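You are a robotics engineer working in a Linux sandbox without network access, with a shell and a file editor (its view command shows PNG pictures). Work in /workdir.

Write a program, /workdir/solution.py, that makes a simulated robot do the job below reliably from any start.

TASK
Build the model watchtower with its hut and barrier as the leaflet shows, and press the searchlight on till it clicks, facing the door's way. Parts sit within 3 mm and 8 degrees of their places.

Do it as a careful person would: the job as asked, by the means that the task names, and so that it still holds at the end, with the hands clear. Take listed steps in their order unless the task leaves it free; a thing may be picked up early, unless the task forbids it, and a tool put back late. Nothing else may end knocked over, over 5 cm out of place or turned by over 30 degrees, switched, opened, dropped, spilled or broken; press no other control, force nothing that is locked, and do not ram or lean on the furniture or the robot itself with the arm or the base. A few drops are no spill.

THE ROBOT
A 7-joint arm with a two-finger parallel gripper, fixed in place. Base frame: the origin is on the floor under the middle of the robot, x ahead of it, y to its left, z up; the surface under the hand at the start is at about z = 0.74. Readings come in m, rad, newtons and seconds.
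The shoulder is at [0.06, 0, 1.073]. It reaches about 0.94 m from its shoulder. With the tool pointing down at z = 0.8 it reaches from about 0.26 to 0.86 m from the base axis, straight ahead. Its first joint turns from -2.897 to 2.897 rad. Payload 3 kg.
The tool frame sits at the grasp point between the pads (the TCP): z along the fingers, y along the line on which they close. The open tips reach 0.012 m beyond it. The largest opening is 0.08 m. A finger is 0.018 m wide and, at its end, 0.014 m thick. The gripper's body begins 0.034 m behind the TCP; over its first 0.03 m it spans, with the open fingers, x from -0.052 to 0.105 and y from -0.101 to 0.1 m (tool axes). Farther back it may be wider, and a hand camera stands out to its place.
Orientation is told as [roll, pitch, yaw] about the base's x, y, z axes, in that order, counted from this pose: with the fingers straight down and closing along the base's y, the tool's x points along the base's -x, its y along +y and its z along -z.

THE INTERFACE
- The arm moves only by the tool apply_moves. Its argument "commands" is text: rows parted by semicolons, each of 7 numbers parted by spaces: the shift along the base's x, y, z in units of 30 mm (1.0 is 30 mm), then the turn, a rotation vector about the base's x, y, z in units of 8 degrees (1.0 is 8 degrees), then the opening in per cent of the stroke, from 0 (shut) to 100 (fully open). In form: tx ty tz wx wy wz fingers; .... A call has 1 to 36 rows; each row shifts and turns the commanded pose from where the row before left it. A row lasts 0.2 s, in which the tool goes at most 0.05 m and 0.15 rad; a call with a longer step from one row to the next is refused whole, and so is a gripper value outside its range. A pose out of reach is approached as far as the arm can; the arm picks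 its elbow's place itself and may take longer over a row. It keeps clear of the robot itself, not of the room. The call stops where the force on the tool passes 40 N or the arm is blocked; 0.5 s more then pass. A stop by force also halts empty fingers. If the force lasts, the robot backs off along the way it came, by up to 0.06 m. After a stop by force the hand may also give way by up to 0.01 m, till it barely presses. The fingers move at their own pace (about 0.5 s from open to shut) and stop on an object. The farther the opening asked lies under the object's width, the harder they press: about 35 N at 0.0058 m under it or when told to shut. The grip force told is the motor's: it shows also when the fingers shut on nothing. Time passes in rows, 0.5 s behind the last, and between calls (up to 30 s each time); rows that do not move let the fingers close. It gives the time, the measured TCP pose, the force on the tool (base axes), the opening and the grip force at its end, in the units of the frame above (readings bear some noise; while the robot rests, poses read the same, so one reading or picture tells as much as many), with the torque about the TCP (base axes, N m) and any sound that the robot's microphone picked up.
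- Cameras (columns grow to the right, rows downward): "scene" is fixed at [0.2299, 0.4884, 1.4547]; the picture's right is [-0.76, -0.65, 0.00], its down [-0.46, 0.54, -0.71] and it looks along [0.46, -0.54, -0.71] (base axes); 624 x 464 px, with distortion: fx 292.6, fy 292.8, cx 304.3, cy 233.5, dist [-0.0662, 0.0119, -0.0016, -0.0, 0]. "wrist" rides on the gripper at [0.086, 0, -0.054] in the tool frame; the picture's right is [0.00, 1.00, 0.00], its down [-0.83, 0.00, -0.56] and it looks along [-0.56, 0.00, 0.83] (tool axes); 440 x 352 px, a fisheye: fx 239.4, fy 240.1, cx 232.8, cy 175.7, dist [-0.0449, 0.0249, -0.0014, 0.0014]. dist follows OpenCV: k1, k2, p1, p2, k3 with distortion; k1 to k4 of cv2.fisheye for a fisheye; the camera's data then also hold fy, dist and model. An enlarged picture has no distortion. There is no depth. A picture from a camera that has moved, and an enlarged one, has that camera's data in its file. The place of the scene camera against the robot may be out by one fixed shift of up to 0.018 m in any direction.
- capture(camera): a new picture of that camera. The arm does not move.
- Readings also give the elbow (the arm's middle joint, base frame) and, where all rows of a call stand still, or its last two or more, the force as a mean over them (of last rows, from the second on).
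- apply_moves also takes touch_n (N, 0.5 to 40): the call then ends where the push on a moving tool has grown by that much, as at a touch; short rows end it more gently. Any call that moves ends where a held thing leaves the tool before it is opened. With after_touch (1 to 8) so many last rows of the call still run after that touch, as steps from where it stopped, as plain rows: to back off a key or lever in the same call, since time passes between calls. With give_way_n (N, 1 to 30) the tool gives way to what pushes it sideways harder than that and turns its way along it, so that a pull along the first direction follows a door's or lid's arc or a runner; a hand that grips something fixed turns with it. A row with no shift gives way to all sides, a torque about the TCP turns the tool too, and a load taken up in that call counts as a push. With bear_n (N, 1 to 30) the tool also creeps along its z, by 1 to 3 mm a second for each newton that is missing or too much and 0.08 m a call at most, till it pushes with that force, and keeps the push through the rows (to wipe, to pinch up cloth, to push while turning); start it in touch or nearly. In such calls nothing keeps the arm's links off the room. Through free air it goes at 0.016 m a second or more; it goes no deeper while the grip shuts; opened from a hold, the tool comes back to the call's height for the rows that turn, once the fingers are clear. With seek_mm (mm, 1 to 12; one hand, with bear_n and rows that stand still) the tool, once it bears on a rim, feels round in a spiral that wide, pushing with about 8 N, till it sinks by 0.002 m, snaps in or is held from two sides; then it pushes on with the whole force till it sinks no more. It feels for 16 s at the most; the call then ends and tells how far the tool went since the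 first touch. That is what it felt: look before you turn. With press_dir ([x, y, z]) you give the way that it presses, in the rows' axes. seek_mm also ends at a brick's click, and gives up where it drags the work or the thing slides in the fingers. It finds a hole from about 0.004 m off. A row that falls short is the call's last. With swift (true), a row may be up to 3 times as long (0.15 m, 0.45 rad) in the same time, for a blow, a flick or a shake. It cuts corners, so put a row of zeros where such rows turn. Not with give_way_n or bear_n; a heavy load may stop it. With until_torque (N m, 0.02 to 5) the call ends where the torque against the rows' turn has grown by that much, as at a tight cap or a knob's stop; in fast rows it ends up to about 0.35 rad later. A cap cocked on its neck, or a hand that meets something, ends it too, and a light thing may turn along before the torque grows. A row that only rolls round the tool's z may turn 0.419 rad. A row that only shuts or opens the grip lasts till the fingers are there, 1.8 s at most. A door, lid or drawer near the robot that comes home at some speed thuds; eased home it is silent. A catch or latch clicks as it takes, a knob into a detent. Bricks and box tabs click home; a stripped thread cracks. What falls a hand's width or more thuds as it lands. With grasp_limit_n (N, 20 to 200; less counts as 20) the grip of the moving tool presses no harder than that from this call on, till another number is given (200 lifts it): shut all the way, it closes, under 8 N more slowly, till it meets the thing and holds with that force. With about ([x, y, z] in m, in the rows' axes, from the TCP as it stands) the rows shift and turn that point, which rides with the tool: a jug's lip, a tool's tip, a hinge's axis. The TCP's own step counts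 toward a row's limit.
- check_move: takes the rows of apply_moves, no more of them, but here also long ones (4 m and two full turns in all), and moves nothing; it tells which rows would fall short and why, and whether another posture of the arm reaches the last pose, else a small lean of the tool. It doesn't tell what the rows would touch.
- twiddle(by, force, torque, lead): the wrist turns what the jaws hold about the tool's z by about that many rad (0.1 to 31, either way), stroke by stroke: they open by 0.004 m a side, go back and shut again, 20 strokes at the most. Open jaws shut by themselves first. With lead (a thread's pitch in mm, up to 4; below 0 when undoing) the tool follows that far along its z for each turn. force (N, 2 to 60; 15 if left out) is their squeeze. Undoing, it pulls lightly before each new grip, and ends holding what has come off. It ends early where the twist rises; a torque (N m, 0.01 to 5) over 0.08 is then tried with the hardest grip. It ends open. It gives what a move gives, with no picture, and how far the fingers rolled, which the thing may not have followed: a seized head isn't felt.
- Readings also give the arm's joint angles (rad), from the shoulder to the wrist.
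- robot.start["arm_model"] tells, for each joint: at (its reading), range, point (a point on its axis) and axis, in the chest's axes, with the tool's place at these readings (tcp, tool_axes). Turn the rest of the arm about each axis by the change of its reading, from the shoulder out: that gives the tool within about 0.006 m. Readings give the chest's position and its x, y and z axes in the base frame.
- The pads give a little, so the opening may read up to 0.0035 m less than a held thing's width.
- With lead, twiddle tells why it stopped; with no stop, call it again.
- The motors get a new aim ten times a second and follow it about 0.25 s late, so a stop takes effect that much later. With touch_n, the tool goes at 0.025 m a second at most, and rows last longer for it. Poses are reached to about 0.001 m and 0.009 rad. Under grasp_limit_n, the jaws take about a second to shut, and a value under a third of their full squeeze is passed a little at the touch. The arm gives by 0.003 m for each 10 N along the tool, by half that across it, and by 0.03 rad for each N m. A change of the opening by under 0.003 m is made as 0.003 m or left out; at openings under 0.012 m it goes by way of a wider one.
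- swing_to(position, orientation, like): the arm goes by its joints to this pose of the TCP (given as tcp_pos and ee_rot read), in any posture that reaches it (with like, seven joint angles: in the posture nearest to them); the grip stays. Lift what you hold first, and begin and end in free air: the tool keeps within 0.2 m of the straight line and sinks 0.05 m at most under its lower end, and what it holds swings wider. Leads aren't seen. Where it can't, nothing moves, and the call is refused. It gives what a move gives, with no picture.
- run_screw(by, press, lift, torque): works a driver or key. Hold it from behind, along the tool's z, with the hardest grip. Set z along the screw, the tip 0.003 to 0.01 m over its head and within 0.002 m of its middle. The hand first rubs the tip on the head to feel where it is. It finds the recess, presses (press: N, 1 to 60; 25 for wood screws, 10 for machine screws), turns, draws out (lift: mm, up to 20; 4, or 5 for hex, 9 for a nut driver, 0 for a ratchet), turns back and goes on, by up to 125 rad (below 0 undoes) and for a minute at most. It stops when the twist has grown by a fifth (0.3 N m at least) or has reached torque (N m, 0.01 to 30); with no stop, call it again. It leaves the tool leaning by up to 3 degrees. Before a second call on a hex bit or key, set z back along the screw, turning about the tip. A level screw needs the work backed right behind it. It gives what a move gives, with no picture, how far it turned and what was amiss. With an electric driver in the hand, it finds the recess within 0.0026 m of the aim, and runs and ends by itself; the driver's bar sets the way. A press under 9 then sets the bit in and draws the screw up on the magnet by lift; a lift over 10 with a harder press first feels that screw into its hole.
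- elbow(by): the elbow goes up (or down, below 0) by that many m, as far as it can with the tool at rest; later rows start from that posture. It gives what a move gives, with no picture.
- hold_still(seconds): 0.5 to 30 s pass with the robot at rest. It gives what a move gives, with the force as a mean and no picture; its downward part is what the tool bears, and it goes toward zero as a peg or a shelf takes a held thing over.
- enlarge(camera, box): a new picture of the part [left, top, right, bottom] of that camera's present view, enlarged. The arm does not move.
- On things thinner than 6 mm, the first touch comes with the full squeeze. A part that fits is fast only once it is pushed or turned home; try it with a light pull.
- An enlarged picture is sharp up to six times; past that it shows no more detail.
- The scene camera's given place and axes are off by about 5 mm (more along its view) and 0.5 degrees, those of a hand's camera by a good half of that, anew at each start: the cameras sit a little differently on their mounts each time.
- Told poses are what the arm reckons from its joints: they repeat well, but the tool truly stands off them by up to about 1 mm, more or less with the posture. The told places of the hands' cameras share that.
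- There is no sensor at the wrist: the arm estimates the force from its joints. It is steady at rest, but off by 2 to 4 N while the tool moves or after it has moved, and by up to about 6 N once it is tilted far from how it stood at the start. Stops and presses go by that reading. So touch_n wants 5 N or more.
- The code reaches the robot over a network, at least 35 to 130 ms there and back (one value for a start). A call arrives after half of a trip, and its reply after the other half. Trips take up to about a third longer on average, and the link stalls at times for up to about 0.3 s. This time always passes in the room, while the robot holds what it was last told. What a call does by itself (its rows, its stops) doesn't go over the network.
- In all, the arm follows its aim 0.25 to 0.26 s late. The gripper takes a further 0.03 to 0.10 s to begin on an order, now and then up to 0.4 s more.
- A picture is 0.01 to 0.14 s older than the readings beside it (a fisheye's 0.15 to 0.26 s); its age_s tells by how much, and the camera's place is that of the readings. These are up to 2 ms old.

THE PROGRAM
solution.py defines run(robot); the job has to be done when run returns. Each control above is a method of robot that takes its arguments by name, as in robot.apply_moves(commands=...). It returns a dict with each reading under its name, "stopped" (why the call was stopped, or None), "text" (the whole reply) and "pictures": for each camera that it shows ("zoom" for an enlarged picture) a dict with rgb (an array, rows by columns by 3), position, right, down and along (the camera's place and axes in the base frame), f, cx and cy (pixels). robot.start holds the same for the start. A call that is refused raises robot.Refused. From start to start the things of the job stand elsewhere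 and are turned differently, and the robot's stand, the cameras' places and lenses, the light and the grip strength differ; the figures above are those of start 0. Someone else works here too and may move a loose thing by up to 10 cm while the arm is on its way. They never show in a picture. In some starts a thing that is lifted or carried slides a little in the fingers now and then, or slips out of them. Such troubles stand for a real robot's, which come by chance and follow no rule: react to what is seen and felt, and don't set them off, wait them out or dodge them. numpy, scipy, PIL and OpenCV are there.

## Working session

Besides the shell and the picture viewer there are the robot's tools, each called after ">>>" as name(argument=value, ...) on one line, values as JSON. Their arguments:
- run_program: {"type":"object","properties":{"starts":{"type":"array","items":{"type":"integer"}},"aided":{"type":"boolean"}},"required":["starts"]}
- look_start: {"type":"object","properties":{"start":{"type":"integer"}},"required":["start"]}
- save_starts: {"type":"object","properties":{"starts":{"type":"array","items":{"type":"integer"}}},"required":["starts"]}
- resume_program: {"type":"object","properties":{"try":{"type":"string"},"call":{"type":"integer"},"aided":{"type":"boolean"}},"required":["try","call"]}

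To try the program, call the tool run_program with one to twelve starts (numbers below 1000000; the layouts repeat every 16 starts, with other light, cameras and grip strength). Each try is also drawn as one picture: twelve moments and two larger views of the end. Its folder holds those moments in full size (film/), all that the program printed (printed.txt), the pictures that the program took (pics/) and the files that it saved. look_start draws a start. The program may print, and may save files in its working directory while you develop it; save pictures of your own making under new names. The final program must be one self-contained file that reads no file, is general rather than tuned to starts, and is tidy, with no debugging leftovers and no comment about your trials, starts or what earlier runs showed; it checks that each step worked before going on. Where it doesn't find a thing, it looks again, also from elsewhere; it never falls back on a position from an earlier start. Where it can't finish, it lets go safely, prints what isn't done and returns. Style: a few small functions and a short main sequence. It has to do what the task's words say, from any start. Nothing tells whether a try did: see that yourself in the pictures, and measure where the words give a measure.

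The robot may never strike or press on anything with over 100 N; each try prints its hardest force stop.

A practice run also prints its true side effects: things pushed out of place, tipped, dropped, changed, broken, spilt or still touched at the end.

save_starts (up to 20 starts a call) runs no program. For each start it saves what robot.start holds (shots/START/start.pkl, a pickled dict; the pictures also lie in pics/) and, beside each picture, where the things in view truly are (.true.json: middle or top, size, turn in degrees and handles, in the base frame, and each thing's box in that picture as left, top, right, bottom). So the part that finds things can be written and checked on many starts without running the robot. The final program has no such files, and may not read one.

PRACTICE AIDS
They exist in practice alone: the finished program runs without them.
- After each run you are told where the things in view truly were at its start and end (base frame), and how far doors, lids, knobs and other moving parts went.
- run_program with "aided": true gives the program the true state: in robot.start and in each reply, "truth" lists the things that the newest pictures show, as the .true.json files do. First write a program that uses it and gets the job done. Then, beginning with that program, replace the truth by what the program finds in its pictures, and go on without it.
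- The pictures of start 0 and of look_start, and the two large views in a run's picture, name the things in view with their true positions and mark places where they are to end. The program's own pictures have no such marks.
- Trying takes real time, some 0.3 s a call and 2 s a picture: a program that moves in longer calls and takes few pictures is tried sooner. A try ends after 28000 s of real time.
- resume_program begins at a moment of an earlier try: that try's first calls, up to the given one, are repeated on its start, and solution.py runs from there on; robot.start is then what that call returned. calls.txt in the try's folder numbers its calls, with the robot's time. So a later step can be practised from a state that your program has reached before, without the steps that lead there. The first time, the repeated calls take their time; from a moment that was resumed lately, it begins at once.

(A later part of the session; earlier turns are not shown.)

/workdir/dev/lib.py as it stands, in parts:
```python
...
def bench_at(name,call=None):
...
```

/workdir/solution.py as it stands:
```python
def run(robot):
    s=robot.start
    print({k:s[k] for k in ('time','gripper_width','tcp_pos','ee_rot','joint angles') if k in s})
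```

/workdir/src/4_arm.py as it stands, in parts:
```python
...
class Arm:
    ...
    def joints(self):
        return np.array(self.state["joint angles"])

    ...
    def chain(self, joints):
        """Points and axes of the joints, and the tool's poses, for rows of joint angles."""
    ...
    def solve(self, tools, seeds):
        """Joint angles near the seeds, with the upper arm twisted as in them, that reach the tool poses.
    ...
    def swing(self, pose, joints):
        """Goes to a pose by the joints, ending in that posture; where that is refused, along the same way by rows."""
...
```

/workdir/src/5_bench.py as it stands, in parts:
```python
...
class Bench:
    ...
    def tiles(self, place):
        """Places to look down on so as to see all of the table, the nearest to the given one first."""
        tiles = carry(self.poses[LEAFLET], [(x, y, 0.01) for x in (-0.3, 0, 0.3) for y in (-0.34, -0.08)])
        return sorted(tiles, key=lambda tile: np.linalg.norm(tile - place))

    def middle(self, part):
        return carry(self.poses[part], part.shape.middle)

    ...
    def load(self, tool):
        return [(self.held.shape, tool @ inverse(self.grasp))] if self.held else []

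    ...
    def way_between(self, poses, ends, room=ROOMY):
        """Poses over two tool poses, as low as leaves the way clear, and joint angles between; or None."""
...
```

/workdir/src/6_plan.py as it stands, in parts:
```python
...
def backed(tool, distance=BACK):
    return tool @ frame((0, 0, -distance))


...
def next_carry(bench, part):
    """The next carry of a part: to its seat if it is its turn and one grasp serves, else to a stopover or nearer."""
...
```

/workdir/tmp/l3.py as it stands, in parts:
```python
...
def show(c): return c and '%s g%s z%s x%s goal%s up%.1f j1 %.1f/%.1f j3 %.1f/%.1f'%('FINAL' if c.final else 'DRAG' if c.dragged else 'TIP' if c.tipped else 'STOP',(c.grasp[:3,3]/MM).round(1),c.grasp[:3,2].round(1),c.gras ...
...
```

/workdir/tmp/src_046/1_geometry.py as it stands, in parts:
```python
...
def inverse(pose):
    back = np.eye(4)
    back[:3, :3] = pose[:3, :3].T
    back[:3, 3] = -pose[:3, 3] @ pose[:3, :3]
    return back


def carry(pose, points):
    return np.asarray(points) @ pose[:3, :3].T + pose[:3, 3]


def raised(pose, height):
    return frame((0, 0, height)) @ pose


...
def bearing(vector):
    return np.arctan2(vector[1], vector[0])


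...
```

```bash
cd /workdir; cat src/7_find.py; cat tmp/s6.py; echo ------; cat tmp/s7.py; echo -----; cat dev/lib.py; echo ----; cat tmp/l3.py; echo ----; cat tmp/sim.py; cat dev/ed.py
```

```text
# ---------------------------------------------------------------- finding things

SURE = 0.58
SHAKY = -0.02  # the least firmness with which a part that has fallen may lie


def lawns(view):
    """Places in a view that may be the base's grass, the largest first."""
    pixels = np.dstack(np.meshgrid(*map(np.arange, view.size)))
    _, redness, yellowness = np.moveaxis(tints(view, pixels), -1, 0)
    grass = ((yellowness > 0.25) & (redness < 0.02)).astype(np.uint8)
    grass = cv2.morphologyEx(grass, cv2.MORPH_CLOSE, np.ones((7, 7)))
    _, _, sizes, middles = cv2.connectedComponentsWithStats(grass)
    places = view.on_level(middles, TABLE + 0.022)
    areas = sizes[:, cv2.CC_STAT_AREA] / np.array([view.scale(place) for place in places]) ** 2
    return [places[i] for i in np.argsort(-areas) if 0.002 < areas[i] < 0.05 and 0.3 < np.hypot(*places[i, :2]) < 1]


def scene_view(bench):
    """The scene camera's view; if that shows the known base, with the camera's place set right by it."""
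    height, width = bench.arm.robot.start["pictures"]["scene"]["rgb"].shape[:2]
    view = View(bench.arm.robot.enlarge(camera="scene", box=[0, 0, width, height])["pictures"]["zoom"])
    if BASE in bench.poses:
        seen = relocated(BASE.shape, bench.poses[BASE], [view], 0.04, FREE)
        if match(BASE.shape, seen, [view]) > SURE:
            view.pose = frame(difference(seen, bench.poses[BASE])[0]) @ view.pose
    return view


def overviews(bench):
    """The scene camera's view, then wrist views from high up all along the table."""
    yield scene_view(bench)
    for turn in (0, 35, -35, 70, -70):
        place = carry(spin(bearing(bench.arm.rest_tool[:, 3]) + turn * DEG), (0.62, 0, TABLE))
        yield from bench.look(place, 0.3, distance=0.45, slant=25 * DEG)


def find_base(bench):
    for view in overviews(bench):
        for place in lawns(view)[:3]:
            for near in bench.look(place, 0.18, distance=0.42, slant=25 * DEG):
                found = searched(BASE.shape, stances(BASE, [BASE.upright], 3 * DEG), near, place, 0.08, 4 * MM, 4)
                found = [fitted(BASE.shape, fitted(BASE.shape, pose, [near], FREE), [near], FREE) for pose in found]
                for pose in sorted(found, key=lambda pose: -match(BASE.shape, pose, [near])):
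                    grass, road = (tint_of(BASE.shape, pose, [near], colour)[2] for colour in ("green", "grey"))
                    if match(BASE.shape, pose, [near]) > SURE and grass - road > 0.15:
                        bench.poses[BASE] = levelled(raised(pose, TABLE - pose[2, 3]))
                        return
    raise Trouble("the base is not to be seen")


def find_leaflet(bench):
    """The leaflet stands behind the parts; it tells where the table and the walls are."""
    for by_wrist, turn in itertools.product((True, False), (0, -20, 20, -40, 40)):
        side = bearing(bench.middle(BASE)) + turn * DEG
        place = carry(spin(side), (0.92, 0, TABLE + 0.13))
        turned = [spin(side + angle * DEG) @ frame((0, -0.07, TABLE)) for angle in range(-150, -29, 2)]
        for radius in (0.35, 0.12):
            for view in bench.look(place, 0.45, side, 0.6, 60 * DEG, ANYTHING) if by_wrist else [scene_view(bench)]:
                found = searched(LEAFLET.shape, turned, view, place, radius, 8 * MM, 4)
                pose = max((fitted(LEAFLET.shape, pose, [view], reaches=5 * REACHES) for pose in found),
                           key=lambda pose: evidence(LEAFLET.shape, pose, [view], 3 * MM))
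                place = carry(pose, LEAFLET.shape.middle)
                confirmed, total = edge_support(LEAFLET.shape, pose, [view], 3 * MM)
                if confirmed > max((0.68 if by_wrist else 0.75) * total, 0.9):
                    bench.poses[LEAFLET] = bench.poses[WALLS] = pose
                    return
    raise Trouble("the leaflet is not to be seen")


def calibrate(bench):
    """Looks at the base from all sides to learn how the wrist camera sits on the hand."""
    place = bench.middle(BASE)
    views = [view for side, slant, distance in ((-100, 45, 0.26), (-45, 55, 0.28), (0, 35, 0.22), (50, 50, 0.26),
                                                (110, 40, 0.24), (170, 35, 0.26))
             for view in bench.look(place, 0.11, bearing(place) + side * DEG, distance, slant * DEG, BASE)]
    bench.mount, bench.poses[BASE] = mount_error(BASE.shape, bench.poses[BASE], views)


def facings(part, pose, views):
    """The turns of the pose about its upright that the colour of a door or lens in the views leaves possible."""
    if part not in (HUT, DOOR, LAMP):
        return [pose]
    colour, hue, quarters = ("yellow", 2, (0, 2)) if part is LAMP else ("red", 1, range(4))
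    turns = [pose @ spin(quarter * np.pi / 2) for quarter in quarters]
    strengths = np.array([tint_of(part.shape, turn, views, colour)[hue] for turn in turns])
    if (strengths > 0.3).any():
        return [turns[np.nanargmax(strengths)]]
    return list(itertools.compress(turns, np.isnan(strengths)))


def on_foot(pose):
    """Whether a part in this pose stands upright on the table."""
    return pose[2, 2] > 0.999 and pose[2, 3] < TABLE + 4 * MM


def grounded(part, pose):
    """The pose at the height of the table, if the part seems to lie on that."""
    gap = carry(pose, part.shape.corners)[:, 2].min() - TABLE
    return raised(pose, -gap) if gap < 4 * MM else pose


def confirm(bench, part, pose, views):
    """Looks at a part from other sides, if need be for its front. Notes its pose if that holds, and tells whether."""
    place, views = carry(pose, part.shape.middle), list(views)
    side = bearing(place - views[0].eye)
    side -= np.copysign(100 * DEG, wrapped(side - bearing(place)))
    for count in range(4):
        views += bench.look(place, part.shape.radius + 0.02, side, target=part)
        pose = fitted(part.shape, pose, views, LOOSE if on_foot(pose) else ASKEW)
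        ways = facings(part, pose, views)
        if match(part.shape, pose, views) < SURE or not ways:
            return False
        if len(ways) == 1:
            break
        sides = sorted((bearing(way[:, 1]) for way in ways), key=lambda toward: abs(wrapped(toward - bearing(place))))
        side = sides[count % len(sides)]
    bench.poses[part] = grounded(part, fitted(part.shape, ways[0], views, LOOSE if on_foot(pose) else ASKEW))
    return True


def inspect(bench, spot):
    """Finds out which loose part lies at a spot, if any."""
    loose = [part for part in STEPS if part not in bench.built]
    for turn, slant in ((-45, 38), (45, 25)):
        for view in bench.look(spot, 0.08, bearing(spot) + turn * DEG, slant=slant * DEG):
            sightings = []
            for part in loose:
                fallen = bench.surveys and part not in bench.poses
                rests = part.rests(SHAKY) if fallen else part.rests() if part is LAMP else [part.upright]
                found = searched(part.shape, stances(part, rests, 6 * DEG), view, spot, 0.05, keep=1 + len(rests))
                sightings += [(part, fitted(part.shape, pose, [view])) for pose in found]
            for part, pose in sorted(sightings, key=lambda s: -evidence(s[0].shape, s[1], [view]))[:3]:
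                known = part in bench.poses and apart(pose, bench.poses[part])[0] < 8 * MM
                if not known and evidence(part.shape, pose, [view]) > 0.02 and confirm(bench, part, pose, [view]):
                    return


def explained(bench, eye, spot):
    """Whether a known loose part lies on the ray from the eye through a spot."""
    beyond = spot + 0.05 * unit(spot - eye)
    return any(part.shape.hides(carry(inverse(pose), [beyond]), carry(inverse(pose), eye), 8 * MM)[0]
               for part, pose in bench.poses.items() if part in STEPS and part not in bench.built)


def spots_about(bench, place, turn):
    """Eyes and the spots they see where a part may lie, first about a place and then all over; doubtful ones last."""
    later = []
    for tile in [np.r_[place[:2], TABLE + 0.01], *bench.tiles(place)]:
        for view in bench.look(tile, 0.22, bearing(tile) + turn, 0.4, 18 * DEG + abs(turn) / 8, ANYTHING):
            likely, doubtful = ([(view.eye, spot) for spot in spots if bench.on_table(spot)]
                                for spots in lone_corners(view))
            later += doubtful
            yield from likely
    yield from sorted(later, key=lambda seen: np.linalg.norm(seen[1] - place))[:12]


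def survey(bench, place, turn):
    """Searches the table from a place outward, with views turned so far, till all parts are known."""
    tried = []
    for eye, spot in spots_about(bench, place, turn):
        if all(np.linalg.norm(spot - other) > 0.02 for other in tried) and not explained(bench, eye, spot):
            tried.append(spot)
            inspect(bench, spot)
            if all(part in bench.poses for part in STEPS):
                break
    bench.surveys += 1


def near_model(bench, place):
    return (np.abs(carry(inverse(bench.poses[BASE]), place)[:2]) < [0.125, 0.105]).all()


def stands_out(bench, part, pose, view):
    """Whether a sighting on the model is neither another part's edges nor just the grain of the grass."""
    points = carry(pose, np.vstack([part.shape.middle, part.shape.cloud]))
    for other in bench.built:
        depths = other.shape.depth(carry(inverse(bench.poses[other]), points))
        if depths[0] > 0 or depths.max() > 7 * MM:
            return False
    beside = [frame(view.pose[:3, :2] @ step * 2.5 * MM) @ pose for step in itertools.product((-1, 1), repeat=2)]
    grain = np.mean([match(part.shape, shifted, [view]) for shifted in beside])
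    return evidence(part.shape, pose, [view]) > 0.02 and match(part.shape, pose, [view]) > grain + 0.3


def search_model(bench, part, turn):
    """Looks for a lost part askew on its own seat, and then on the base's top."""
    sites = [(bench.seat(part), [part.upright], 0.02)] if part.under in bench.built else []
    sites.append((raised(bench.poses[BASE], 22 * MM - part.peg_height), part.rests(SHAKY), 0.1))
    for site, rests, radius in sites:
        place = raised(site, part.peg_height)[:3, 3]
        for view in bench.look(place, radius + 0.04, bearing(place) + turn, 0.3, 35 * DEG, ANYTHING):
            lying = [raised(stance, place[2] - TABLE) for stance in stances(part, rests, 8 * DEG)]
            found = [fitted(part.shape, pose, [view], ASKEW, reaches=np.r_[2 * REACHES[:4], REACHES])
                     for pose in searched(part.shape, lying, view, place, radius, 3 * MM, 8)]
            found = [pose for pose in found if stands_out(bench, part, pose, view)]
            if found and confirm(bench, part, max(found, key=lambda pose: evidence(part.shape, pose, [view])), [view]):
                note("seen", part, bench.poses[part], bench.poses[part], [view])
                return


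def find_lost(bench):
    """Looks for the parts whose poses are not known, on the table and on the model, from one side after another."""
    for turn in np.array([0, 80, -80]) * DEG:
        if bench.lost:
            survey(bench, next(iter(bench.lost.values())), turn)
        for part, place in bench.lost.items():
            if part not in bench.poses and near_model(bench, place):
                search_model(bench, part, turn)
        bench.lost = {part: place for part, place in bench.lost.items() if part not in bench.poses}


def astray(bench, part):
    """Whether looks, from where the hand is and then from the road's side, show a part not to be where it is noted."""
    pose, place, radius = bench.poses[part], bench.middle(part), part.shape.radius + 0.025
    views = [bench.snap(place, radius)]
    for turn in (0, 70, -70, None):
        seen = fitted(part.shape, pose, views, FREE)
        note("after", part, pose, seen, views)
        shift, twist = difference(pose, seen)
        gap = np.linalg.norm(shift @ views[-1].pose[:3, :3] * (1, 1, 0.5))
        if evidence(part.shape, seen, views) > 0.02 and gap < 4 * MM and np.linalg.norm(twist) < 5 * DEG:
            ways = facings(part, seen, views)
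            if len(ways) < 2 or turn is None:
                return not any(np.allclose(way, seen) for way in ways)
        if turn is not None:
            wish = place, radius, bearing(bench.poses[BASE][:, 1]) + turn * DEG, 0.22, 50 * DEG
            views += bench.look(*wish, part) or bench.look(*wish, ANYTHING)
    return len(views) > 1 and edge_support(part.shape, pose, views)[1] > 0.15


def review(bench):
    """Finds the base anew and checks the topmost parts on it; those off their seats count as lost."""
    place = bench.middle(BASE)
    views = bench.look(place + (0, 0, 0.04), 0.2, bearing(bench.poses[BASE][:, 1]), 0.42, 40 * DEG, ANYTHING)
    if views:
        seen = relocated(BASE.shape, bench.poses[BASE], views, 0.11, turns=np.arange(-30, 31, 3) * DEG)
        note("seen", BASE, bench.poses[BASE], seen, views)
        if match(BASE.shape, seen, views) > SURE and apart(seen, bench.poses[BASE])[0] > 2 * MM:
            bench.shift_model(BASE, seen)
    gone = []
    for part in bench.built[:0:-1]:
        if all(other.under is not part or other in gone for other in bench.built) and astray(bench, part):
            gone.append(part)
    for part in reversed(gone):
        bench.built.remove(part)
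        bench.lose(part, bench.middle(part))
import sys; sys.path.insert(0,'/workdir/dev'); sys.path.insert(0,'/workdir/tmp')
from l3 import *
b=bench_at('058_start255'); b.surveys=1
for p in (HUT,DOOR,HUT_ROOF,SLIT):
    b.poses[p]=b.seat(p)
    if p not in b.built: b.built.append(p)
print(b.poses[STAIR][:3,3],b.poses[LEAFLET][:3,3],bearing(b.poses[LEAFLET][:,0])/DEG, b.poses[SCENE_CAMERA][:3,3])
V=run_views('057_start255',np.eye(4)); ks=sorted(V)
for k in ks[-5:]: print(np.array(V[k][1]['position']),np.array(V[k][1]['along']))
tile=sorted(b.tiles(b.middle(BASE)), key=lambda tile: abs(np.hypot(*tile[:2]) - 0.55))[0]
tool,q=next(b.viewpoints(tile,bearing(tile),0.4,18*DEG,ANYTHING)); print('look',(tool@CAMERA)[:3,3],q)
b.arm.state=dict(b.arm.state,**{'joint angles':q,'tcp_pos':tool[:3,3],'ee_rot':Rotation.from_matrix((tool@DOWN)[:3,:3]).as_euler('xyz'),'gripper_width':.08})
for k in range(6):
    part=next(p for p in candidates(b,STAIR)); c=next_carry(b,part); print(part.name,show(c),c and c.family)
    if not c: break
    t=backed(b.poses[part]@c.grasp); j,e=b.arm.solve([t],c.postures[0]); print('  backed',j[0],e,'way',b.way_to(t,j[0]) is not None,b.way_to(t,j[0],TIGHT) is not None,'slack',b.slack(hand(t,STROKE),cloud_of(b.obstacles),j[0]))
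    b.failures[part,c.family]+=0.5
------
exec(open('/workdir/tmp/s6.py').read().split('for k in range(6)')[0])
c=next_carry(b,STAIR); t=backed(b.poses[STAIR]@c.grasp); j=b.arm.solve([t],c.postures[0])[0][0]
cloud=cloud_of(b.obstacles); poses=[b.arm.tool,t]; ends=[b.arm.joints,j]
for fold,height,inward in itertools.product((0,0.35,.7),np.arange(b.floor,1.2,0.09),(0,0.6)):
    tools=[b.lifted(x,height,inward) for x in poses]; st,ease=b.arm.solve(tools,ends)
    if fold: st=np.insert(st,1,(st+fold*FOLD).clip(*(b.arm.limits+[.1,-.1]).T),axis=0)
    s='%.2f %.2f %.1f ease %.2f'%(fold,height,inward,ease.min())
    for f,l in zip(st,st[1:]):
        rooms,T=b.rooms_between(f,l,cloud); i=int(np.argmin(rooms)); q=np.linspace(f,l,len(rooms))[i]
        who=min(b.obstacles,key=lambda p:b.slack(hand(T[i],STROKE),cloud_of({p:b.obstacles[p]}),q))
        s+=' | %.0f %s @%.1f low %.0f'%(min(rooms)*1e3,who.name[:7],i/(len(rooms)-1),(min(map(b.lowest,T))-b.floor)*1e3)
    s+=' legs %s'%[round(min(b.rooms_between(lo,hi,cloud)[0])*1e3) for lo,hi in zip(ends,st[[0,-1]])]
    print(s)
print(b.slack([],cloud,b.arm.joints), b.arm.link_balls(b.arm.joints)[[0,4,8]])
-----
import glob,sys,os,pickle,json,time
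sys.path.insert(0,'/workdir/dev')
from sheet import sheet
for _f in sorted(glob.glob('/workdir/src/*.py')): exec(compile(open(_f).read(),_f,'exec'))
ALL={p.name:p for p in [BASE,LEAFLET]+STEPS}
def true_pose(t):
    p=ALL[t['name']]
    if p is LEAFLET: return frame(t['centre'][:2]+[TABLE])@spin(t['yaw']*DEG)@frame((0,-p.shape.middle[1],0))
    if t['tilt']>30: return frame(t['centre'])@spin(t['yaw']*DEG)@frame(turn=(0,-np.pi/2,0))@frame(-p.shape.middle)
    return frame(t['centre'][:2]+[TABLE if t['foot_top_z'][0]<0.742 else t['foot_top_z'][0]])@spin(t['yaw']*DEG)@frame(-p.shape.middle*[1,1,0])
def truth_of(i):
    T={}
    for c in ['scene','wrist']:
        for t in json.load(open(f'/workdir/shots/{i%16}/pics/000_{c}.true.json'))['things']: T[t['name']]=t
    return T
def draw(v,items,k=1,col=(0,255,255)):
    im=cv2.resize(v.rgb.astype(np.uint8),None,fx=k,fy=k,interpolation=cv2.INTER_CUBIC)
    for sh,pose in items:
        _,px,al,ln=v.edges_of(sh,pose,screened=sh not in (PALM,FINGER))
        for p,a,l in zip(px,al,ln):
            if np.abs(p).max()<5000 and l<500: cv2.line(im,tuple((((p-a*l*.2+.5)*k-.5)*16).astype(int)),tuple((((p+a*l*.2+.5)*k-.5)*16).astype(int)),col,1,cv2.LINE_AA,4)
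    return im

def run_dir(name): return sorted(glob.glob('/workdir/runs/'+name+'*'))[0]
def run_states(name): return pickle.load(open(run_dir(name)+'/states.pkl','rb'))
def run_views(name,mount=None):
    out={}
    if mount is None: mount=list(run_states(name)['states'].values())[-1]['mount']
    for f in sorted(glob.glob(run_dir(name)+'/pics/*zoom.png')):
        j=json.load(open(f[:-4]+'.json')); out[int(os.path.basename(f).split('_')[0])]=(f,j,mount)
    return out
def load_view(e):
    f,j,mount=e; p={k:np.array(v) if isinstance(v,list) else v for k,v in j.items()}; p['rgb']=cv2.imread(f)[:,:,::-1]
    return View(p,mount)
def bench_at(name,call=None):
    d=run_states(name); s=d['states'][call or max(d['states'])]
    class R: start=d['start']
    b=Bench(R); A={p.name:p for p in STEPS+[BASE,LEAFLET,WALLS,SCENE_CAMERA]}|{'wall':WALLS}
    b.poses={A[n]:p for n,p in s['poses'].items()}; b.mount=s['mount']; b.built=[A[n] for n in s['built']]; b.lost={A[n]:p for n,p in s['lost'].items()}
    b.held=s['held'] and A[s['held']]; b.grasp=s['grasp']; b.span=s['span']
    t=b.arm.chain(s['joints'][None])[2][0]
    b.arm.state=dict(b.arm.state,**{'joint angles':s['joints'],'tcp_pos':t[:3,3],'ee_rot':Rotation.from_matrix((t@DOWN)[:3,:3]).as_euler('xyz'),'gripper_width':s['span'] if s['held'] else .08})
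    if s['held']: b.arm.opening=s['span']-.01
    return b
np.set_printoptions(suppress=True,linewidth=200,precision=2)
----
import sys; sys.path.insert(0,'/workdir/dev')
from lib import *
import lib
def fp(bench,part):
    things=cloud_of({o:p for o,p in bench.poses.items() if o not in (part,WALLS,SCENE_CAMERA)})
    grid=np.array([(x,y,-0.01) for x in np.arange(-.2,.21,.02) for y in np.arange(-.2,.21,.02)])
    for tile in sorted(bench.tiles(bench.middle(BASE)),key=lambda t:abs(np.hypot(*t[:2])-.55))[:4]:
        places=tile+grid; places=places[bench.on_table(places,.11)]
        rooms=cdist(places[:,:2],things[::5,:2]).min(1,initial=1); places=places[rooms>.06]; rooms=rooms[rooms>.06]
        merits=np.minimum(rooms,.14)-.6*np.abs(np.hypot(*places[:,:2].T)-.58)
        for _ in range(3):
            if len(places) and merits.max()>-1:
                place=places[merits.argmax()]; merits[np.linalg.norm(places-place,axis=1)<.08]=-1; yield place
lib.free_places=fp
def show(c): return c and '%s g%s z%s x%s goal%s up%.1f j1 %.1f/%.1f j3 %.1f/%.1f'%('FINAL' if c.final else 'DRAG' if c.dragged else 'TIP' if c.tipped else 'STOP',(c.grasp[:3,3]/MM).round(1),c.grasp[:3,2].round(1),c.grasp[:3,0].round(1),c.goal[:2,3],c.goal[2,2],c.postures[0][0],c.postures[1][0],c.postures[0][2],c.postures[1][2])
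if __name__=='__main__':
  cases=[]
  for r in sorted(glob.glob('/workdir/runs/03[48]*')+glob.glob('/workdir/runs/028*')):
    c=[int(l.split()[0]) for l in open(r+'/log.txt') if ' plan searchlight' in l and 'DRAG' not in l]
    if c: cases.append((os.path.basename(r),c[0]))
  cases+=[('038_start221',442),('038_start215',418),('038_start215',498)]
  for run,call in cases[int(sys.argv[1])::2]:
    b=bench_at(run,call); b.surveys=1; out=[]
    for k in range(4):
        t=time.process_time(); c=next_carry(b,LAMP); print(run[4:] if k==0 else '        ','%.0fs'%(time.process_time()-t),show(c),flush=True)
        if not c or c.final or c.tipped: break
        b.poses[LAMP]=c.goal
----
import sys; sys.path.insert(0,'/workdir/dev'); sys.path.insert(0,'/workdir/tmp')
from lib import *
from l3 import fp,show
CASES=[]
for r in sorted(glob.glob('/workdir/runs/038*')+glob.glob('/workdir/runs/028*')):
    seen=set()
    for l in open(r+'/log.txt'):
        if ' plan ' in l and 'None' not in l:
            n=l.split()[3]+l.split()[4]
            if n not in seen: seen.add(n); CASES.append((os.path.basename(r),int(l.split()[0])))
def perturb(seed):
    rng=np.random.default_rng(seed); run,call=CASES[rng.integers(len(CASES))]
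    b=bench_at(run,call); b.surveys=1
    due=next(p for p in STEPS if p not in b.built)
    if b.lost or b.held or any(p not in b.poses for p in STEPS): return None
    others=cloud_of({p:q for p,q in b.poses.items() if p not in (WALLS,SCENE_CAMERA)},due); mode='move' if rng.random()<.5 else 'fall'
    for _ in range(100):
        a=rng.uniform(0,6.28); d=rng.uniform(.03,.1) if mode=='move' else rng.uniform(0,.08); m=b.middle(due); at=np.r_[m[:2]+d*np.array([np.cos(a),np.sin(a)]),TABLE]
        if mode=='move': pose=frame(at)@spin(rng.uniform(-.5,.5))@frame((-m[0],-m[1],-TABLE))@b.poses[due]
        else: R=due.rests(); pose=frame(at)@spin(rng.uniform(0,6.28))@R[rng.integers(len(R))]
        if b.on_table(at,.03) and cdist(carry(pose,due.shape.cloud)[::3,:2],others[::3,:2]).min()>(.015 if mode=='move' else .004): break
    else: return None
    b.poses[due]=pose
    return b,due,'%d %s %d %s %s r%.2f up%.1f'%(seed,run[9:],call,mode,due.name.split()[-1],np.hypot(*pose[:2,3]),pose[2,2])
def play(b,due,verbose=False):
    steps=[]
    for k in range(16):
        plan=None
        try:
            for part in candidates(b,due):
                plan=next_carry(b,part)
                if verbose: print(part.name,show(plan))
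                if plan: break
        except Trouble as t:
            steps.append('NONE')
            if steps[-3:]==['NONE']*3: return False,steps
            continue
        b.failures[part,plan.family]+=.5
        steps.append(('F' if plan.final else 'D' if plan.dragged else 'T' if plan.tipped else 'S')+('' if part is due else ':'+part.name.split()[-1]))
        if plan.final: return True,steps
        if plan.tipped:
            rest=max((s for r in part.rests() for s in part.alike(r)),key=lambda r:r[2,:3]@plan.goal[2,:3])
            turn=Rotation.align_vectors([[0,0,1]],[plan.goal[:3,:3]@rest[2,:3]])[0].as_rotvec(); pose=nudged(plan.goal,0,turn)
            b.poses[part]=raised(pose,TABLE-carry(pose,part.shape.corners)[:,2].min())
        else: b.poses[part]=plan.goal
    return False,steps
if __name__=='__main__':
    for seed in range(int(sys.argv[1]),int(sys.argv[2]),2):
        c=perturb(seed)
        if c:
            t=time.process_time(); ok,steps=play(*c[:2]); print('ok  ' if ok else 'FAIL',c[2],' '.join(steps),'%.0fs'%(time.process_time()-t),flush=True)
def sub(p,a,b):
    p='/workdir/src/'+p.removesuffix('.py')+'.py'; s=open(p).read(); assert a in s,(p,a); open(p,'w').write(s.replace(a,b))
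def between(p,a,b,new):
    p='/workdir/src/'+p.removesuffix('.py')+'.py'; s=open(p).read(); i=s.index(a); j=s.index(b,i) if b else len(s); open(p,'w').write(s[:i]+new+s[j:])
```

```bash
cd /workdir; ls runs | tail -30; sed -n 1,5p runs/057_start252/calls.txt | cut -c1-300; grep -n swing runs/057_start252/calls.txt | head -8 | cut -c1-330; cat dev/mk.sh; ls dev; sed -n 1,80p dev/debug.py 2>/dev/null
```

```text
052_start224
053_start224
054_start224
055_start224
056_start230
056_start236
056_start237
056_start238
056_start239
056_start240
056_start241
056_start242
056_start243
056_start244
056_start245
056_start246
057_start247
057_start248
057_start249
057_start250
057_start251
057_start252
057_start253
057_start254
057_start255
057_start256
057_start257
057_start258
058_start255
059_start252
1 0.1 s enlarge
2 3.1 s swing_to
3 3.2 s enlarge
4 6.4 s swing_to
5 6.5 s enlarge
2:2 3.1 s swing_to
4:4 6.4 s swing_to
6:6 9.6 s swing_to
7:7 11.6 s swing_to
9:9 13.3 s swing_to
11:11 15.6 s swing_to
12:12 17.6 s swing_to
14:14 19.8 s swing_to
#!/bin/bash
cd /workdir
if [ "$1" = final ]; then
  cat src/*.py | python -c "
import sys,re
s=sys.stdin.read().replace('def note(*words):\n    pass\n\n\n','')
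print(re.sub(r'(?m)^ *note\(.*\n','',s),end='')" > solution.py
else cat src/*.py dev/debug.py > solution.py; fi
python -c "import ast;ast.parse(open('solution.py').read())"
__pycache__
d1.py
debug.py
e1.py
e2.py
e3.py
e4.py
e5.py
ed.py
fake.py
fitdims.py
g1.py
g2.py
ims.py
lean.py
lib.py
mini.py
mk.sh
p1.py
p2.py
p3.py
pv.py
q1.py
q10.py
q11.py
q12.py
q13.py
q14.py
q15.py
q16.py
q2.py
q3.py
q4.py
q5.py
q6.py
q7.py
q8.py
q9.py
r1.py
r2.py
rectp.py
resume.py
resume.txt
s1.py
sh.py
sheet.py
unused.py
v1.py
v10.py
v11.py
v2.py
v3.py
v4.py
v5.py
v6.py
v7.py
v8.py
v9.py
x_door.py
x_knock.py
x_knock2.py
x_lamp.py
x_one.py
x_peg.py
x_probe.py
x_seek.py
x_tip.py
x_when.py
# appended after the sources for practice runs: logs to log.txt and saves overlays
import sys as _sys, time as _time, pickle as _pickle, traceback as _tb
np.set_printoptions(suppress=True,linewidth=200,precision=1)
_IMS=[];_LAB=[];_B=[];_T={};_N=[0];_LOG=open('log.txt','w');_SUM=[];_VIEWS=[]
_print=print
def _log(*w): _print(*w,file=_LOG,flush=True)
print=_log
def _draw(v,sh,pose):
    im=v.rgb.astype(np.uint8).copy(); _,px,al,ln=v.edges_of(sh,pose)
    for p,a,l in zip(px,al,ln):
        if np.abs(p).max()<5000 and l<500: cv2.line(im,tuple(((p-a*l*.2)*16).astype(int)),tuple(((p+a*l*.2)*16).astype(int)),(0,255,255),1,cv2.LINE_AA,4)
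    return cv2.imencode('.jpg',im)[1]
def _d(a,b):
    s,t=difference(a,b); return '%s %s'%(s/MM,t/DEG)
def _tr(p):
    t=_T.get(p.name); return '' if not t else 'T%s y%d t%d'%((np.array(t['centre'])*1000).astype(int),t['yaw'],t['tilt'])
def _state():
    b=_B[0]
    return dict(poses={p.name:q for p,q in b.poses.items()},mount=b.mount,built=[p.name for p in b.built],lost={p.name:q for p,q in b.lost.items()},held=b.held and b.held.name,grasp=b.grasp,span=b.span,joints=b.arm.joints)
_STATES={}
def note(tag,*w):
    b=_B[0]; pre='%d %.0fs %s'%(_N[0],b.arm.state['time'],tag)
    if tag in('take','held','support','after','seen'):
        p,a,s,V=w
        if not V: return _log(pre,p.name,'no view')
        c,t=edge_support(p.shape,s,V)
        _log(pre,p.name,_d(a,s),'m%.2f/%.2f'%(c/(t+.01),t),*((carry(s,p.shape.middle)/MM,_tr(p)) if tag!='held' else ())); _IMS.append(_draw(V[-1],p.shape,s)); _LAB.append('%d %s %s'%(_N[0],tag,p.name))
    elif tag=='plan':
        p,c=w; _STATES[_N[0]]=_state()
        _log(pre,p.name,c and '%s grasp %s z%s x%s span%.0f open%.0f/%.0f goal%s up%.1f j3 %.1f/%.1f'%('FINAL' if c.final else 'DRAG' if c.dragged else 'TIP' if c.tipped else 'STOP',c.grasp[:3,3]/MM,c.grasp[:3,2],c.grasp[:3,0],c.span/MM,c.taking/MM,c.leaving/MM,c.goal[:3,3]/MM,c.goal[2,2],c.postures[0][2],c.postures[1][2]),'cpu%.0f'%_time.process_time())
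        if c and not c.final: _SUM.append(('drag:' if c.dragged else 'tip:' if c.tipped else 'stop:')+p.name.split()[-1])
    elif tag=='grip': _log(pre,'%.1f'%(w[1]/MM),w[2]['gripper_force'],w[2]['contact_force'])
    elif tag=='aim': _log(pre,w[1][0]/MM,w[1][1]/DEG)
    elif tag=='down': _log(pre,'T' if 'asked' in str(w[1]) else str(w[1])[:40],w[2][0]/MM,w[2][1]/DEG,w[3]['contact_force'])
    elif tag=='survey':
        _log(pre,'mount',_d(np.eye(4),b.mount),'missing',[p.name for p in STEPS if p not in b.poses])
    else:
        _log(pre,*w)
        if tag=='TROUBLE':
            _SUM.append('#%d %s'%(_N[0],str(w[0])[:60])); _STATES[_N[0]]=_state()
            if sum(x[0]=='#' for x in _SUM)>=7: raise SystemError('dev limit')
_KNOWN={'stopped','text','time','tcp_pos','ee_rot','contact_force','torque','gripper_width','gripper_force','joint angles','elbow','chest position','chest axes','pictures','truth'}
class _Robot:
    def __init__(s,r): s.r=r; s.start=r.start; s.Refused=r.Refused
    def __getattr__(s,n):
        f=getattr(s.r,n)
        def g(**k):
            _N[0]+=1
            if _N[0]>2000: raise SystemError('dev calls')
            try: out=f(**k)
            except s.Refused as e: _log('  #%d'%_N[0],n,'REFUSED',str(e)[:200],k,_B[0].arm.joints.tolist()); raise
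            if n=='swing_to' and np.abs(np.array(k['like'])-out['joint angles']).max()>.2: _log('  ~%d'%_N[0],'like',np.array(k['like']),'got',np.array(out['joint angles']),'from',_B[0].arm.joints)
            if n=='apply_moves':
                a=_B[0].arm; q=np.array(out['joint angles']); e=a.solve(a.chain(q[None])[2],a.joints)[0][0]
                if np.abs(e-q).max()>.25: _log('  ~%d'%_N[0],'rows expected',e,'got',q,'from',a.joints)
            tr=out.get('truth') or []
            for t in (tr['things'] if isinstance(tr,dict) else tr): _T[t['name']]=t
            extra={k:v for k,v in out.items() if k not in _KNOWN and not any(x in k for x in ('times;','joints allow','mean force'))}
            extra={k:v for k,v in extra.items() if 'stop' not in k}; st=str(out.get('stopped'))
            if extra or st!='None' and 'as was asked' not in st: _log('  #%d'%_N[0],n,st[:90],extra or '')
            return out
        return g
_run=run; _init=Bench.__init__
def _new(self,robot): _init(self,robot); _B[:]=[self]
Bench.__init__=_new
def run(robot):
    t=_time.process_time()
    try: _run(_Robot(robot))
    except Exception: _log(_tb.format_exc()); _SUM.append('EXC '+_tb.format_exc().strip().splitlines()[-1][:100])
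    finally:
        _print('cpu %.0f'%(_time.process_time()-t),'built',len(_B[0].built)-1,_SUM)
        _STATES[_N[0]]=_state()
        _pickle.dump((_IMS,_LAB),open('ims.pkl','wb')); _pickle.dump(dict(states=_STATES,start=robot.start,truth=_T),open('states.pkl','wb'))
```

```bash
cd /workdir; cat > tmp/w1.py <<'E'
import sys; sys.path.insert(0,'/workdir/dev'); sys.path.insert(0,'/workdir/tmp')
from l3 import *
def margin(b,pts):
    x,y,_=carry(inverse(b.poses[LEAFLET]),pts).T
    return np.minimum(.55-abs(x),.37-abs(y+.2))
def laden_way(b,part,plan):
    laden=copy.copy(b); laden.held,laden.poses=part,{o:p for o,p in b.poses.items() if o is not part}; laden.grasp=plan.grasp
    tools=[raised(b.poses[part]@plan.grasp,LIFT),backed(raised(plan.goal,.01)@plan.grasp)]
    w=laden.way_between(tools,b.arm.solve(tools,plan.postures)[0])
    st=w[1]; line=np.vstack([np.linspace(f,l,20) for f,l in zip(st,st[1:])]); T=b.arm.chain(line)[2][:,:3,3]
    m=margin(b,T)
    return 'st%d z%.2f margin %.2f (ends %.2f %.2f) len %.2f dq %.1f/%.1f'%(len(st),T[:,2].max(),m.min(),m[0],m[-1],np.linalg.norm(np.diff(T,axis=0),axis=1).sum(),np.abs(np.diff(st,axis=0))[:,:6].max(1).sum(),np.abs(np.diff(st,axis=0))[:,6].sum())
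if __name__=='__main__':
  for r in sorted(glob.glob('/workdir/runs/056*'))[int(sys.argv[1])::2]:
    run=os.path.basename(r)
    for l in open(r+'/log.txt'):
        if ' plan ' in l and 'None' not in l and ('searchlight' in l or 'FINAL' not in l):
            call=int(l.split()[0]); b=bench_at(run,call); b.surveys=1
            name=l.split(' plan ')[1]; part=next(p for p in STEPS if name.startswith(p.name+' ') and name[len(p.name)+1].isupper())
            c=next_carry(b,part)
            if c and not c.dragged: print(run[9:],call,part.name[-8:],show(c)[:5],b.poses[part][:2,3],c.goal[:2,3],laden_way(b,part,c),flush=True)
E
(OMP_NUM_THREADS=1 timeout 550 python tmp/w1.py 0 > tmp/w1_0.txt 2>&1 & OMP_NUM_THREADS=1 timeout 550 python tmp/w1.py 1 > tmp/w1_1.txt 2>&1; wait); cat tmp/w1_0.txt tmp/w1_1.txt; tail -12 runs/057_start252/printed.txt; grep -n "" runs/057_start252/calls.txt | wc -l
```

```text
230 152 ut cabin STOP  [0.65 0.63] [0.58 0.15] st2 z0.85 margin 0.27 (ends 0.27 0.28) len 0.58 dq 2.2/2.0
230 314 or stair STOP  [0.56 0.64] [ 0.5  -0.08] st2 z0.83 margin 0.11 (ends 0.26 0.11) len 0.82 dq 1.4/3.1
230 460 rchlight STOP  [0.46 0.21] [0.58 0.07] st2 z0.91 margin 0.19 (ends 0.19 0.28) len 0.30 dq 1.8/3.7
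230 488 rchlight FINAL [0.58 0.07] [0.52 0.41] st2 z1.06 margin 0.25 (ends 0.27 0.25) len 0.42 dq 0.6/1.0
237 108 led roof STOP  [0.43 0.74] [0.48 0.28] st2 z0.84 margin 0.22 (ends 0.24 0.22) len 0.51 dq 1.4/0.9
237 362 rchlight STOP  [0.59 0.48] [0.48 0.32] st2 z0.90 margin 0.29 (ends 0.31 0.29) len 0.26 dq 1.7/4.1
237 391 rchlight FINAL [0.14 0.56] [0.39 0.62] st2 z1.06 margin 0.19 (ends 0.19 0.34) len 0.31 dq 0.8/1.9
239 123 t storey STOP  [0.71 0.51] [0.39 0.42] st2 z0.90 margin 0.12 (ends 0.30 0.12) len 0.35 dq 1.5/0.5
239 255 or stair STOP  [0.66 0.56] [0.39 0.48] st2 z0.83 margin 0.13 (ends 0.31 0.13) len 0.27 dq 0.9/3.0
239 429 rchlight STOP  [0.67 0.02] [0.45 0.36] st2 z1.06 margin 0.15 (ends 0.24 0.15) len 0.60 dq 2.6/3.4
239 459 rchlight FINAL [0.45 0.36] [0.73 0.28] st2 z1.06 margin 0.19 (ends 0.19 0.27) len 0.34 dq 0.7/2.0
241 328 rchlight STOP  [ 0.43 -0.64] [0.59 0.02] st2 z1.07 margin 0.16 (ends 0.18 0.16) len 0.70 dq 1.1/1.8
241 354 rchlight FINAL [0.59 0.02] [ 0.59 -0.26] st2 z1.06 margin 0.13 (ends 0.13 0.32) len 0.35 dq 0.4/2.0
243 200 ted roof TIP g [ 0.78 -0.15] [0.45 0.36] st2 z0.94 margin 0.16 (ends 0.21 0.16) len 0.69 dq 1.3/2.7
243 262 ted roof TIP g [0.46 0.44] [0.46 0.36] st2 z0.94 margin 0.12 (ends 0.19 0.18) len 0.23 dq 1.6/1.0
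243 326 or stair STOP  [0.79 0.19] [0.45 0.35] st2 z0.88 margin 0.18 (ends 0.21 0.18) len 0.41 dq 0.7/1.3
243 473 rchlight STOP  [ 0.58 -0.13] [0.48 0.33] st2 z0.99 margin 0.17 (ends 0.20 0.17) len 0.43 dq 1.4/2.2
243 500 rchlight FINAL [0.48 0.33] [0.67 0.15] st2 z1.06 margin 0.21 (ends 0.21 0.33) len 0.33 dq 0.5/1.6
245 379 rchlight STOP  [0.65 0.06] [ 0.54 -0.2 ] st2 z0.89 margin 0.24 (ends 0.34 0.24) len 0.26 dq 0.5/2.7
245 406 rchlight FINAL [ 0.54 -0.2 ] [0.57 0.22] st2 z1.06 margin 0.23 (ends 0.23 0.32) len 0.48 dq 0.7/1.1
236 194 or stair STOP  [0.65 0.15] [ 0.51 -0.29] st2 z0.84 margin 0.12 (ends 0.35 0.12) len 0.47 dq 0.8/1.0
236 347 rchlight STOP  [ 0.53 -0.11] [ 0.56 -0.15] st2 z0.83 margin 0.26 (ends 0.26 0.28) len 0.06 dq 0.7/0.1
236 373 rchlight STOP  [ 0.56 -0.21] [ 0.57 -0.13] st2 z0.89 margin 0.16 (ends 0.22 0.29) len 0.25 dq 1.5/2.3
236 400 rchlight FINAL [ 0.57 -0.13] [0.52 0.29] st2 z1.06 margin 0.27 (ends 0.27 0.27) len 0.48 dq 0.7/1.9
238 197 or stair STOP  [0.59 0.28] [0.4  0.41] st2 z0.88 margin 0.13 (ends 0.31 0.13) len 0.23 dq 0.7/0.7
238 343 rchlight STOP  [0.43 0.18] [0.5  0.29] st2 z0.91 margin 0.10 (ends 0.10 0.24) len 0.25 dq 1.7/3.6
238 370 rchlight FINAL [0.5  0.29] [0.65 0.15] st2 z1.06 margin 0.23 (ends 0.23 0.35) len 0.24 dq 0.5/0.2
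240 124 ut cabin STOP  [0.7  0.48] [0.4  0.44] st2 z0.90 margin 0.12 (ends 0.31 0.12) len 0.32 dq 1.2/0.4
240 226 or stair STOP  [0.58 0.47] [0.47 0.31] st2 z0.88 margin 0.21 (ends 0.32 0.21) len 0.20 dq 0.8/0.2
240 372 rchlight STOP  [0.41 0.05] [0.42 0.4 ] st2 z0.89 margin 0.13 (ends 0.16 0.13) len 0.45 dq 1.2/2.2
240 398 rchlight FINAL [0.42 0.4 ] [0.68 0.36] st2 z1.06 margin 0.15 (ends 0.15 0.34) len 0.31 dq 0.6/3.1
242 109 led roof STOP  [0.52 0.65] [0.14 0.56] st2 z0.88 margin 0.16 (ends 0.23 0.16) len 0.40 dq 1.1/0.4
242 285 or stair STOP  [0.33 0.51] [0.14 0.55] st2 z0.83 margin 0.16 (ends 0.27 0.16) len 0.20 dq 0.3/1.6
242 448 rchlight STOP  [0.69 0.42] [0.17 0.54] st2 z1.02 margin 0.18 (ends 0.27 0.18) len 0.55 dq 0.8/0.8
242 475 rchlight STOP  [0.23 0.52] [0.16 0.56] st2 z0.89 margin 0.22 (ends 0.22 0.22) len 0.07 dq 0.5/2.6
242 502 rchlight FINAL [0.16 0.52] [0.47 0.56] st2 z1.06 margin 0.16 (ends 0.16 0.34) len 0.36 dq 0.6/1.6
244 345 rchlight STOP  [0.49 0.46] [0.52 0.26] st2 z0.89 margin 0.11 (ends 0.26 0.11) len 0.19 dq 1.4/4.0
244 372 rchlight FINAL [0.52 0.26] [0.3  0.61] st2 z1.06 margin 0.12 (ends 0.12 0.32) len 0.47 dq 0.6/1.8
246 105 ut cabin STOP  [0.65 0.63] [0.58 0.15] st2 z0.85 margin 0.26 (ends 0.35 0.26) len 0.58 dq 2.2/2.0
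246 261 or stair STOP  [0.69 0.54] [ 0.5 -0. ] st2 z0.84 margin 0.11 (ends 0.32 0.11) len 0.63 dq 1.6/2.7
246 408 rchlight STOP  [0.46 0.21] [0.58 0.08] st2 z0.91 margin 0.19 (ends 0.19 0.19) len 0.30 dq 1.8/3.6
246 436 rchlight FINAL [0.58 0.08] [0.52 0.41] st2 z1.06 margin 0.19 (ends 0.19 0.26) len 0.42 dq 0.6/1.0
Trying anew: the searchlight is not to be seen.
Trying anew: the searchlight is not to be seen.
Trying anew: the searchlight is not to be seen.
Trying anew: the searchlight is not to be seen.
Trying anew: the searchlight is not to be seen.
Trying anew: the searchlight is not to be seen.
Trying anew: the searchlight is not to be seen.
Trying anew: the searchlight is not to be seen.
Trying anew: the searchlight is not to be seen.
Trying anew: the searchlight is not to be seen.
Giving up: many tries in a row brought no part to its seat.
Not in place: searchlight.
1945
```

```bash
cd /workdir; head -5 runs/057_start252/printed.txt; ls runs/059_start252 runs/057_start252; cat runs/059_start252/printed.txt | cut -c1-400 | head; grep -n "" runs/059_start252/calls.txt | tail -3; sed -n 345,400p runs/057_start252/calls.txt | tr '\n' ';'
```

```text
Trying anew: the striped barrier left the fingers.
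Trying anew: the searchlight left the fingers.
Trying anew: the searchlight is not to be seen.
Trying anew: the searchlight is not to be seen.
Trying anew: the searchlight is not to be seen.
runs/057_start252:
calls.txt
film
film.png
pics
printed.txt
solution.py

runs/059_start252:
calls.txt
film
film.png
printed.txt
solution.py
{'time': 884.4, 'gripper_width': 0.0084, 'tcp_pos': [0.4476, 0.0643, 1.0026], 'ee_rot': [0.721, 0.611, 2.875], 'joint angles': [0.323, -0.237, 0.188, 2.616, -0.929, 1.196, -1.576]}
418:418 880.7 s apply_moves
419:419 882.1 s swing_to
420:420 884.4 s swing_to
345 719.2 s apply_moves;346 721.4 s swing_to;347 723.2 s apply_moves;348 723.2 s enlarge;349 724.3 s apply_moves;350 727.7 s apply_moves;351 728.6 s apply_moves;352 730.0 s apply_moves;353 731.5 s apply_moves;354 733.0 s swing_to;355 733.1 s enlarge;356 736.6 s apply_moves;357 736.7 s enlarge;358 740.0 s apply_moves;359 740.9 s apply_moves;360 742.5 s apply_moves;361 743.5 s apply_moves;362 743.5 s enlarge;363 745.5 s apply_moves;364 748.1 s swing_to;365 750.5 s swing_to;366 752.8 s swing_to;367 755.1 s swing_to;368 756.0 s apply_moves;369 756.1 s enlarge;370 757.2 s apply_moves;371 760.5 s apply_moves;372 761.5 s apply_moves;373 762.9 s apply_moves;374 763.9 s apply_moves;375 765.7 s swing_to;376 765.7 s enlarge;377 769.3 s apply_moves;378 769.3 s enlarge;379 772.6 s apply_moves;380 773.6 s apply_moves;381 775.4 s apply_moves;382 776.4 s apply_moves;383 776.4 s enlarge;384 781.9 s apply_moves;385 784.4 s swing_to;386 786.6 s swing_to;387 787.8 s apply_moves;388 787.9 s enlarge;389 788.9 s apply_moves;390 792.1 s apply_moves;391 793.1 s apply_moves;392 794.5 s apply_moves;393 795.5 s apply_moves;394 798.4 s swing_to;395 798.5 s enlarge;396 805.9 s apply_moves;397 806.0 s enlarge;398 809.9 s apply_moves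;399 810.8 s apply_moves;400 812.6 s apply_moves;
```

```bash
cd /workdir; sed -n 400,426p runs/057_start252/calls.txt | tr '\n' ';'; echo; for f in $(ls runs/057_start252/pics/*zoom.json | awk -F/ '{n=$NF+0; if(n>=400&&n<=430)print}'); do python -c "
import json,sys,numpy as np
j=json.load(open('$f')); print('$f'[-14:],np.round(j['position'],2),np.round(j['along'],2))"; done
cat > tmp/w2.py <<'E'
import sys; sys.path.insert(0,'/workdir/dev'); sys.path.insert(0,'/workdir/tmp')
from w1 import *
b=bench_at('056_start236',347); b.surveys=1
print('leaflet',b.poses[LEAFLET][:3,3],bearing(b.poses[LEAFLET][:,0])/DEG,'base',b.middle(BASE),'lamp',b.middle(LAMP))
print([t[:2] for t in sorted(b.tiles(b.middle(BASE)), key=lambda tile: abs(np.hypot(*tile[:2]) - 0.55))])
print(margin(b,np.array([[.448,.064,1],[.219,.041,.43],[.3,.05,1]])))
E
OMP_NUM_THREADS=1 python tmp/w2.py
```

```text
400 812.6 s apply_moves;401 813.6 s apply_moves;402 813.6 s enlarge;403 815.8 s swing_to;404 817.5 s swing_to;405 817.5 s enlarge;406 827.0 s swing_to;407 827.1 s enlarge;408 837.1 s swing_to;409 837.1 s enlarge;410 862.3 s apply_moves;411 864.7 s swing_to;412 865.7 s apply_moves;413 865.7 s enlarge;414 867.2 s apply_moves;415 870.7 s apply_moves;416 871.6 s apply_moves;417 873.0 s apply_moves;418 880.7 s apply_moves;419 882.1 s swing_to;420 884.4 s swing_to;421 885.1 s apply_moves;422 887.2 s swing_to;423 889.1 s swing_to;424 889.1 s enlarge;425 889.8 s enlarge;426 889.9 s enlarge;
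/402_zoom.json [0.49 0.37 1.04] [ 0.24 -0.5  -0.83]
/404_zoom.json [0.49 0.37 0.98] [ 0.23 -0.51 -0.83]
/409_zoom.json [0.49 0.37 1.03] [ 0.22 -0.51 -0.83]
/416_zoom.json [0.79 0.3  0.86] [-0.68 -0.13 -0.72]
/423_zoom.json [0.62 0.34 1.05] [-0.62 -0.3  -0.72]
/426_zoom.json [0.61 0.33 0.99] [-0.63 -0.29 -0.72]
leaflet [0.83 0.16 0.74] -87.58971009668365 base [0.52 0.25 0.76] lamp [ 0.53 -0.09  0.75]
[array([ 0.51, -0.15]), array([0.49, 0.15]), array([0.48, 0.45]), array([0.75, 0.16]), array([ 0.77, -0.14]), array([0.74, 0.46])]
[ 0.18 -0.05  0.03]
```

```bash
cd /workdir; cat src/*.py > solution.py; cat >> solution.py <<'E'

def run(robot):
    a=Arm(robot); s=1
    for d in (.05,.1,.2,.3,.45,.6,.9):
        q=a.joints.copy(); q[0]+=s*d; s=-s; t=a.state['time']; a.swing(a.chain(q[None])[2][0],q); print('j1',d,round(a.state['time']-t,2))
    for d in (.3,.6,1.2):
        q=a.joints.copy(); q[6]+=s*d; s=-s; t=a.state['time']; a.swing(a.chain(q[None])[2][0],q); print('j7',d,round(a.state['time']-t,2))
E
```

```text
(no output)
```

>>> run_program(starts=[0], aided=true)

```text
start 0: the program ran to its end; ended at 15 s after 10 calls; force stops 0; side effects: none; picture: runs/060_start0/film.png
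truly, at the start (base frame, m): tower base middle [0.659, 0.323, 0.755], turned -87.0 degrees; door storey middle [0.787, 0.382, 0.77], turned 105.0 degrees; slit storey middle [0.783, 0.498, 0.763], turned -30.0 degrees; window storey middle [0.592, 0.113, 0.766], turned -86.0 degrees; tower ledge middle [0.501, 0.142, 0.751], turned -23.0 degrees; lookout cabin middle [0.699, 0.48, 0.762], turned 34.0 degrees; railed roof middle [0.76, 0.163, 0.752], turned -86.0 degrees; door stair middle [0.583, 0.47, 0.749], turned 14.0 degrees; sentry hut middle [0.519, 0.354, 0.764], turned 60.0 degrees; pointed roof middle [0.769, 0.272, 0.751], turned 83.0 degrees; striped barrier middle [0.65, 0.12, 0.752], turned -86.0 degrees; searchlight middle [0.422, 0.04, 0.75], turned -114.0 degrees
truly, at the end (base frame, m): tower base middle [0.659, 0.323, 0.755], turned -87.0 degrees; door storey middle [0.787, 0.382, 0.77], turned 105.0 degrees; slit storey middle [0.783, 0.498, 0.763], turned -30.0 degrees; window storey middle [0.592, 0.113, 0.766], turned -86.0 degrees; tower ledge middle [0.501, 0.142, 0.751], turned -23.0 degrees; lookout cabin middle [0.699, 0.48, 0.762], turned 34.0 degrees; railed roof middle [0.76, 0.163, 0.752], turned -86.0 degrees; door stair middle [0.583, 0.47, 0.749], turned 14.0 degrees; sentry hut middle [0.519, 0.354, 0.764], turned 60.0 degrees; pointed roof middle [0.769, 0.272, 0.751], turned 83.0 degrees; striped barrier middle [0.65, 0.12, 0.752], turned -86.0 degrees; searchlight middle [0.422, 0.04, 0.75], turned -114.0 degrees
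j1 0.05 0.9
j1 0.1 1.0
j1 0.2 1.1
j1 0.3 1.2
j1 0.45 1.6
j1 0.6 1.9
j1 0.9 2.2
j7 0.3 1.2
j7 0.6 1.6
j7 1.2 2.4
```

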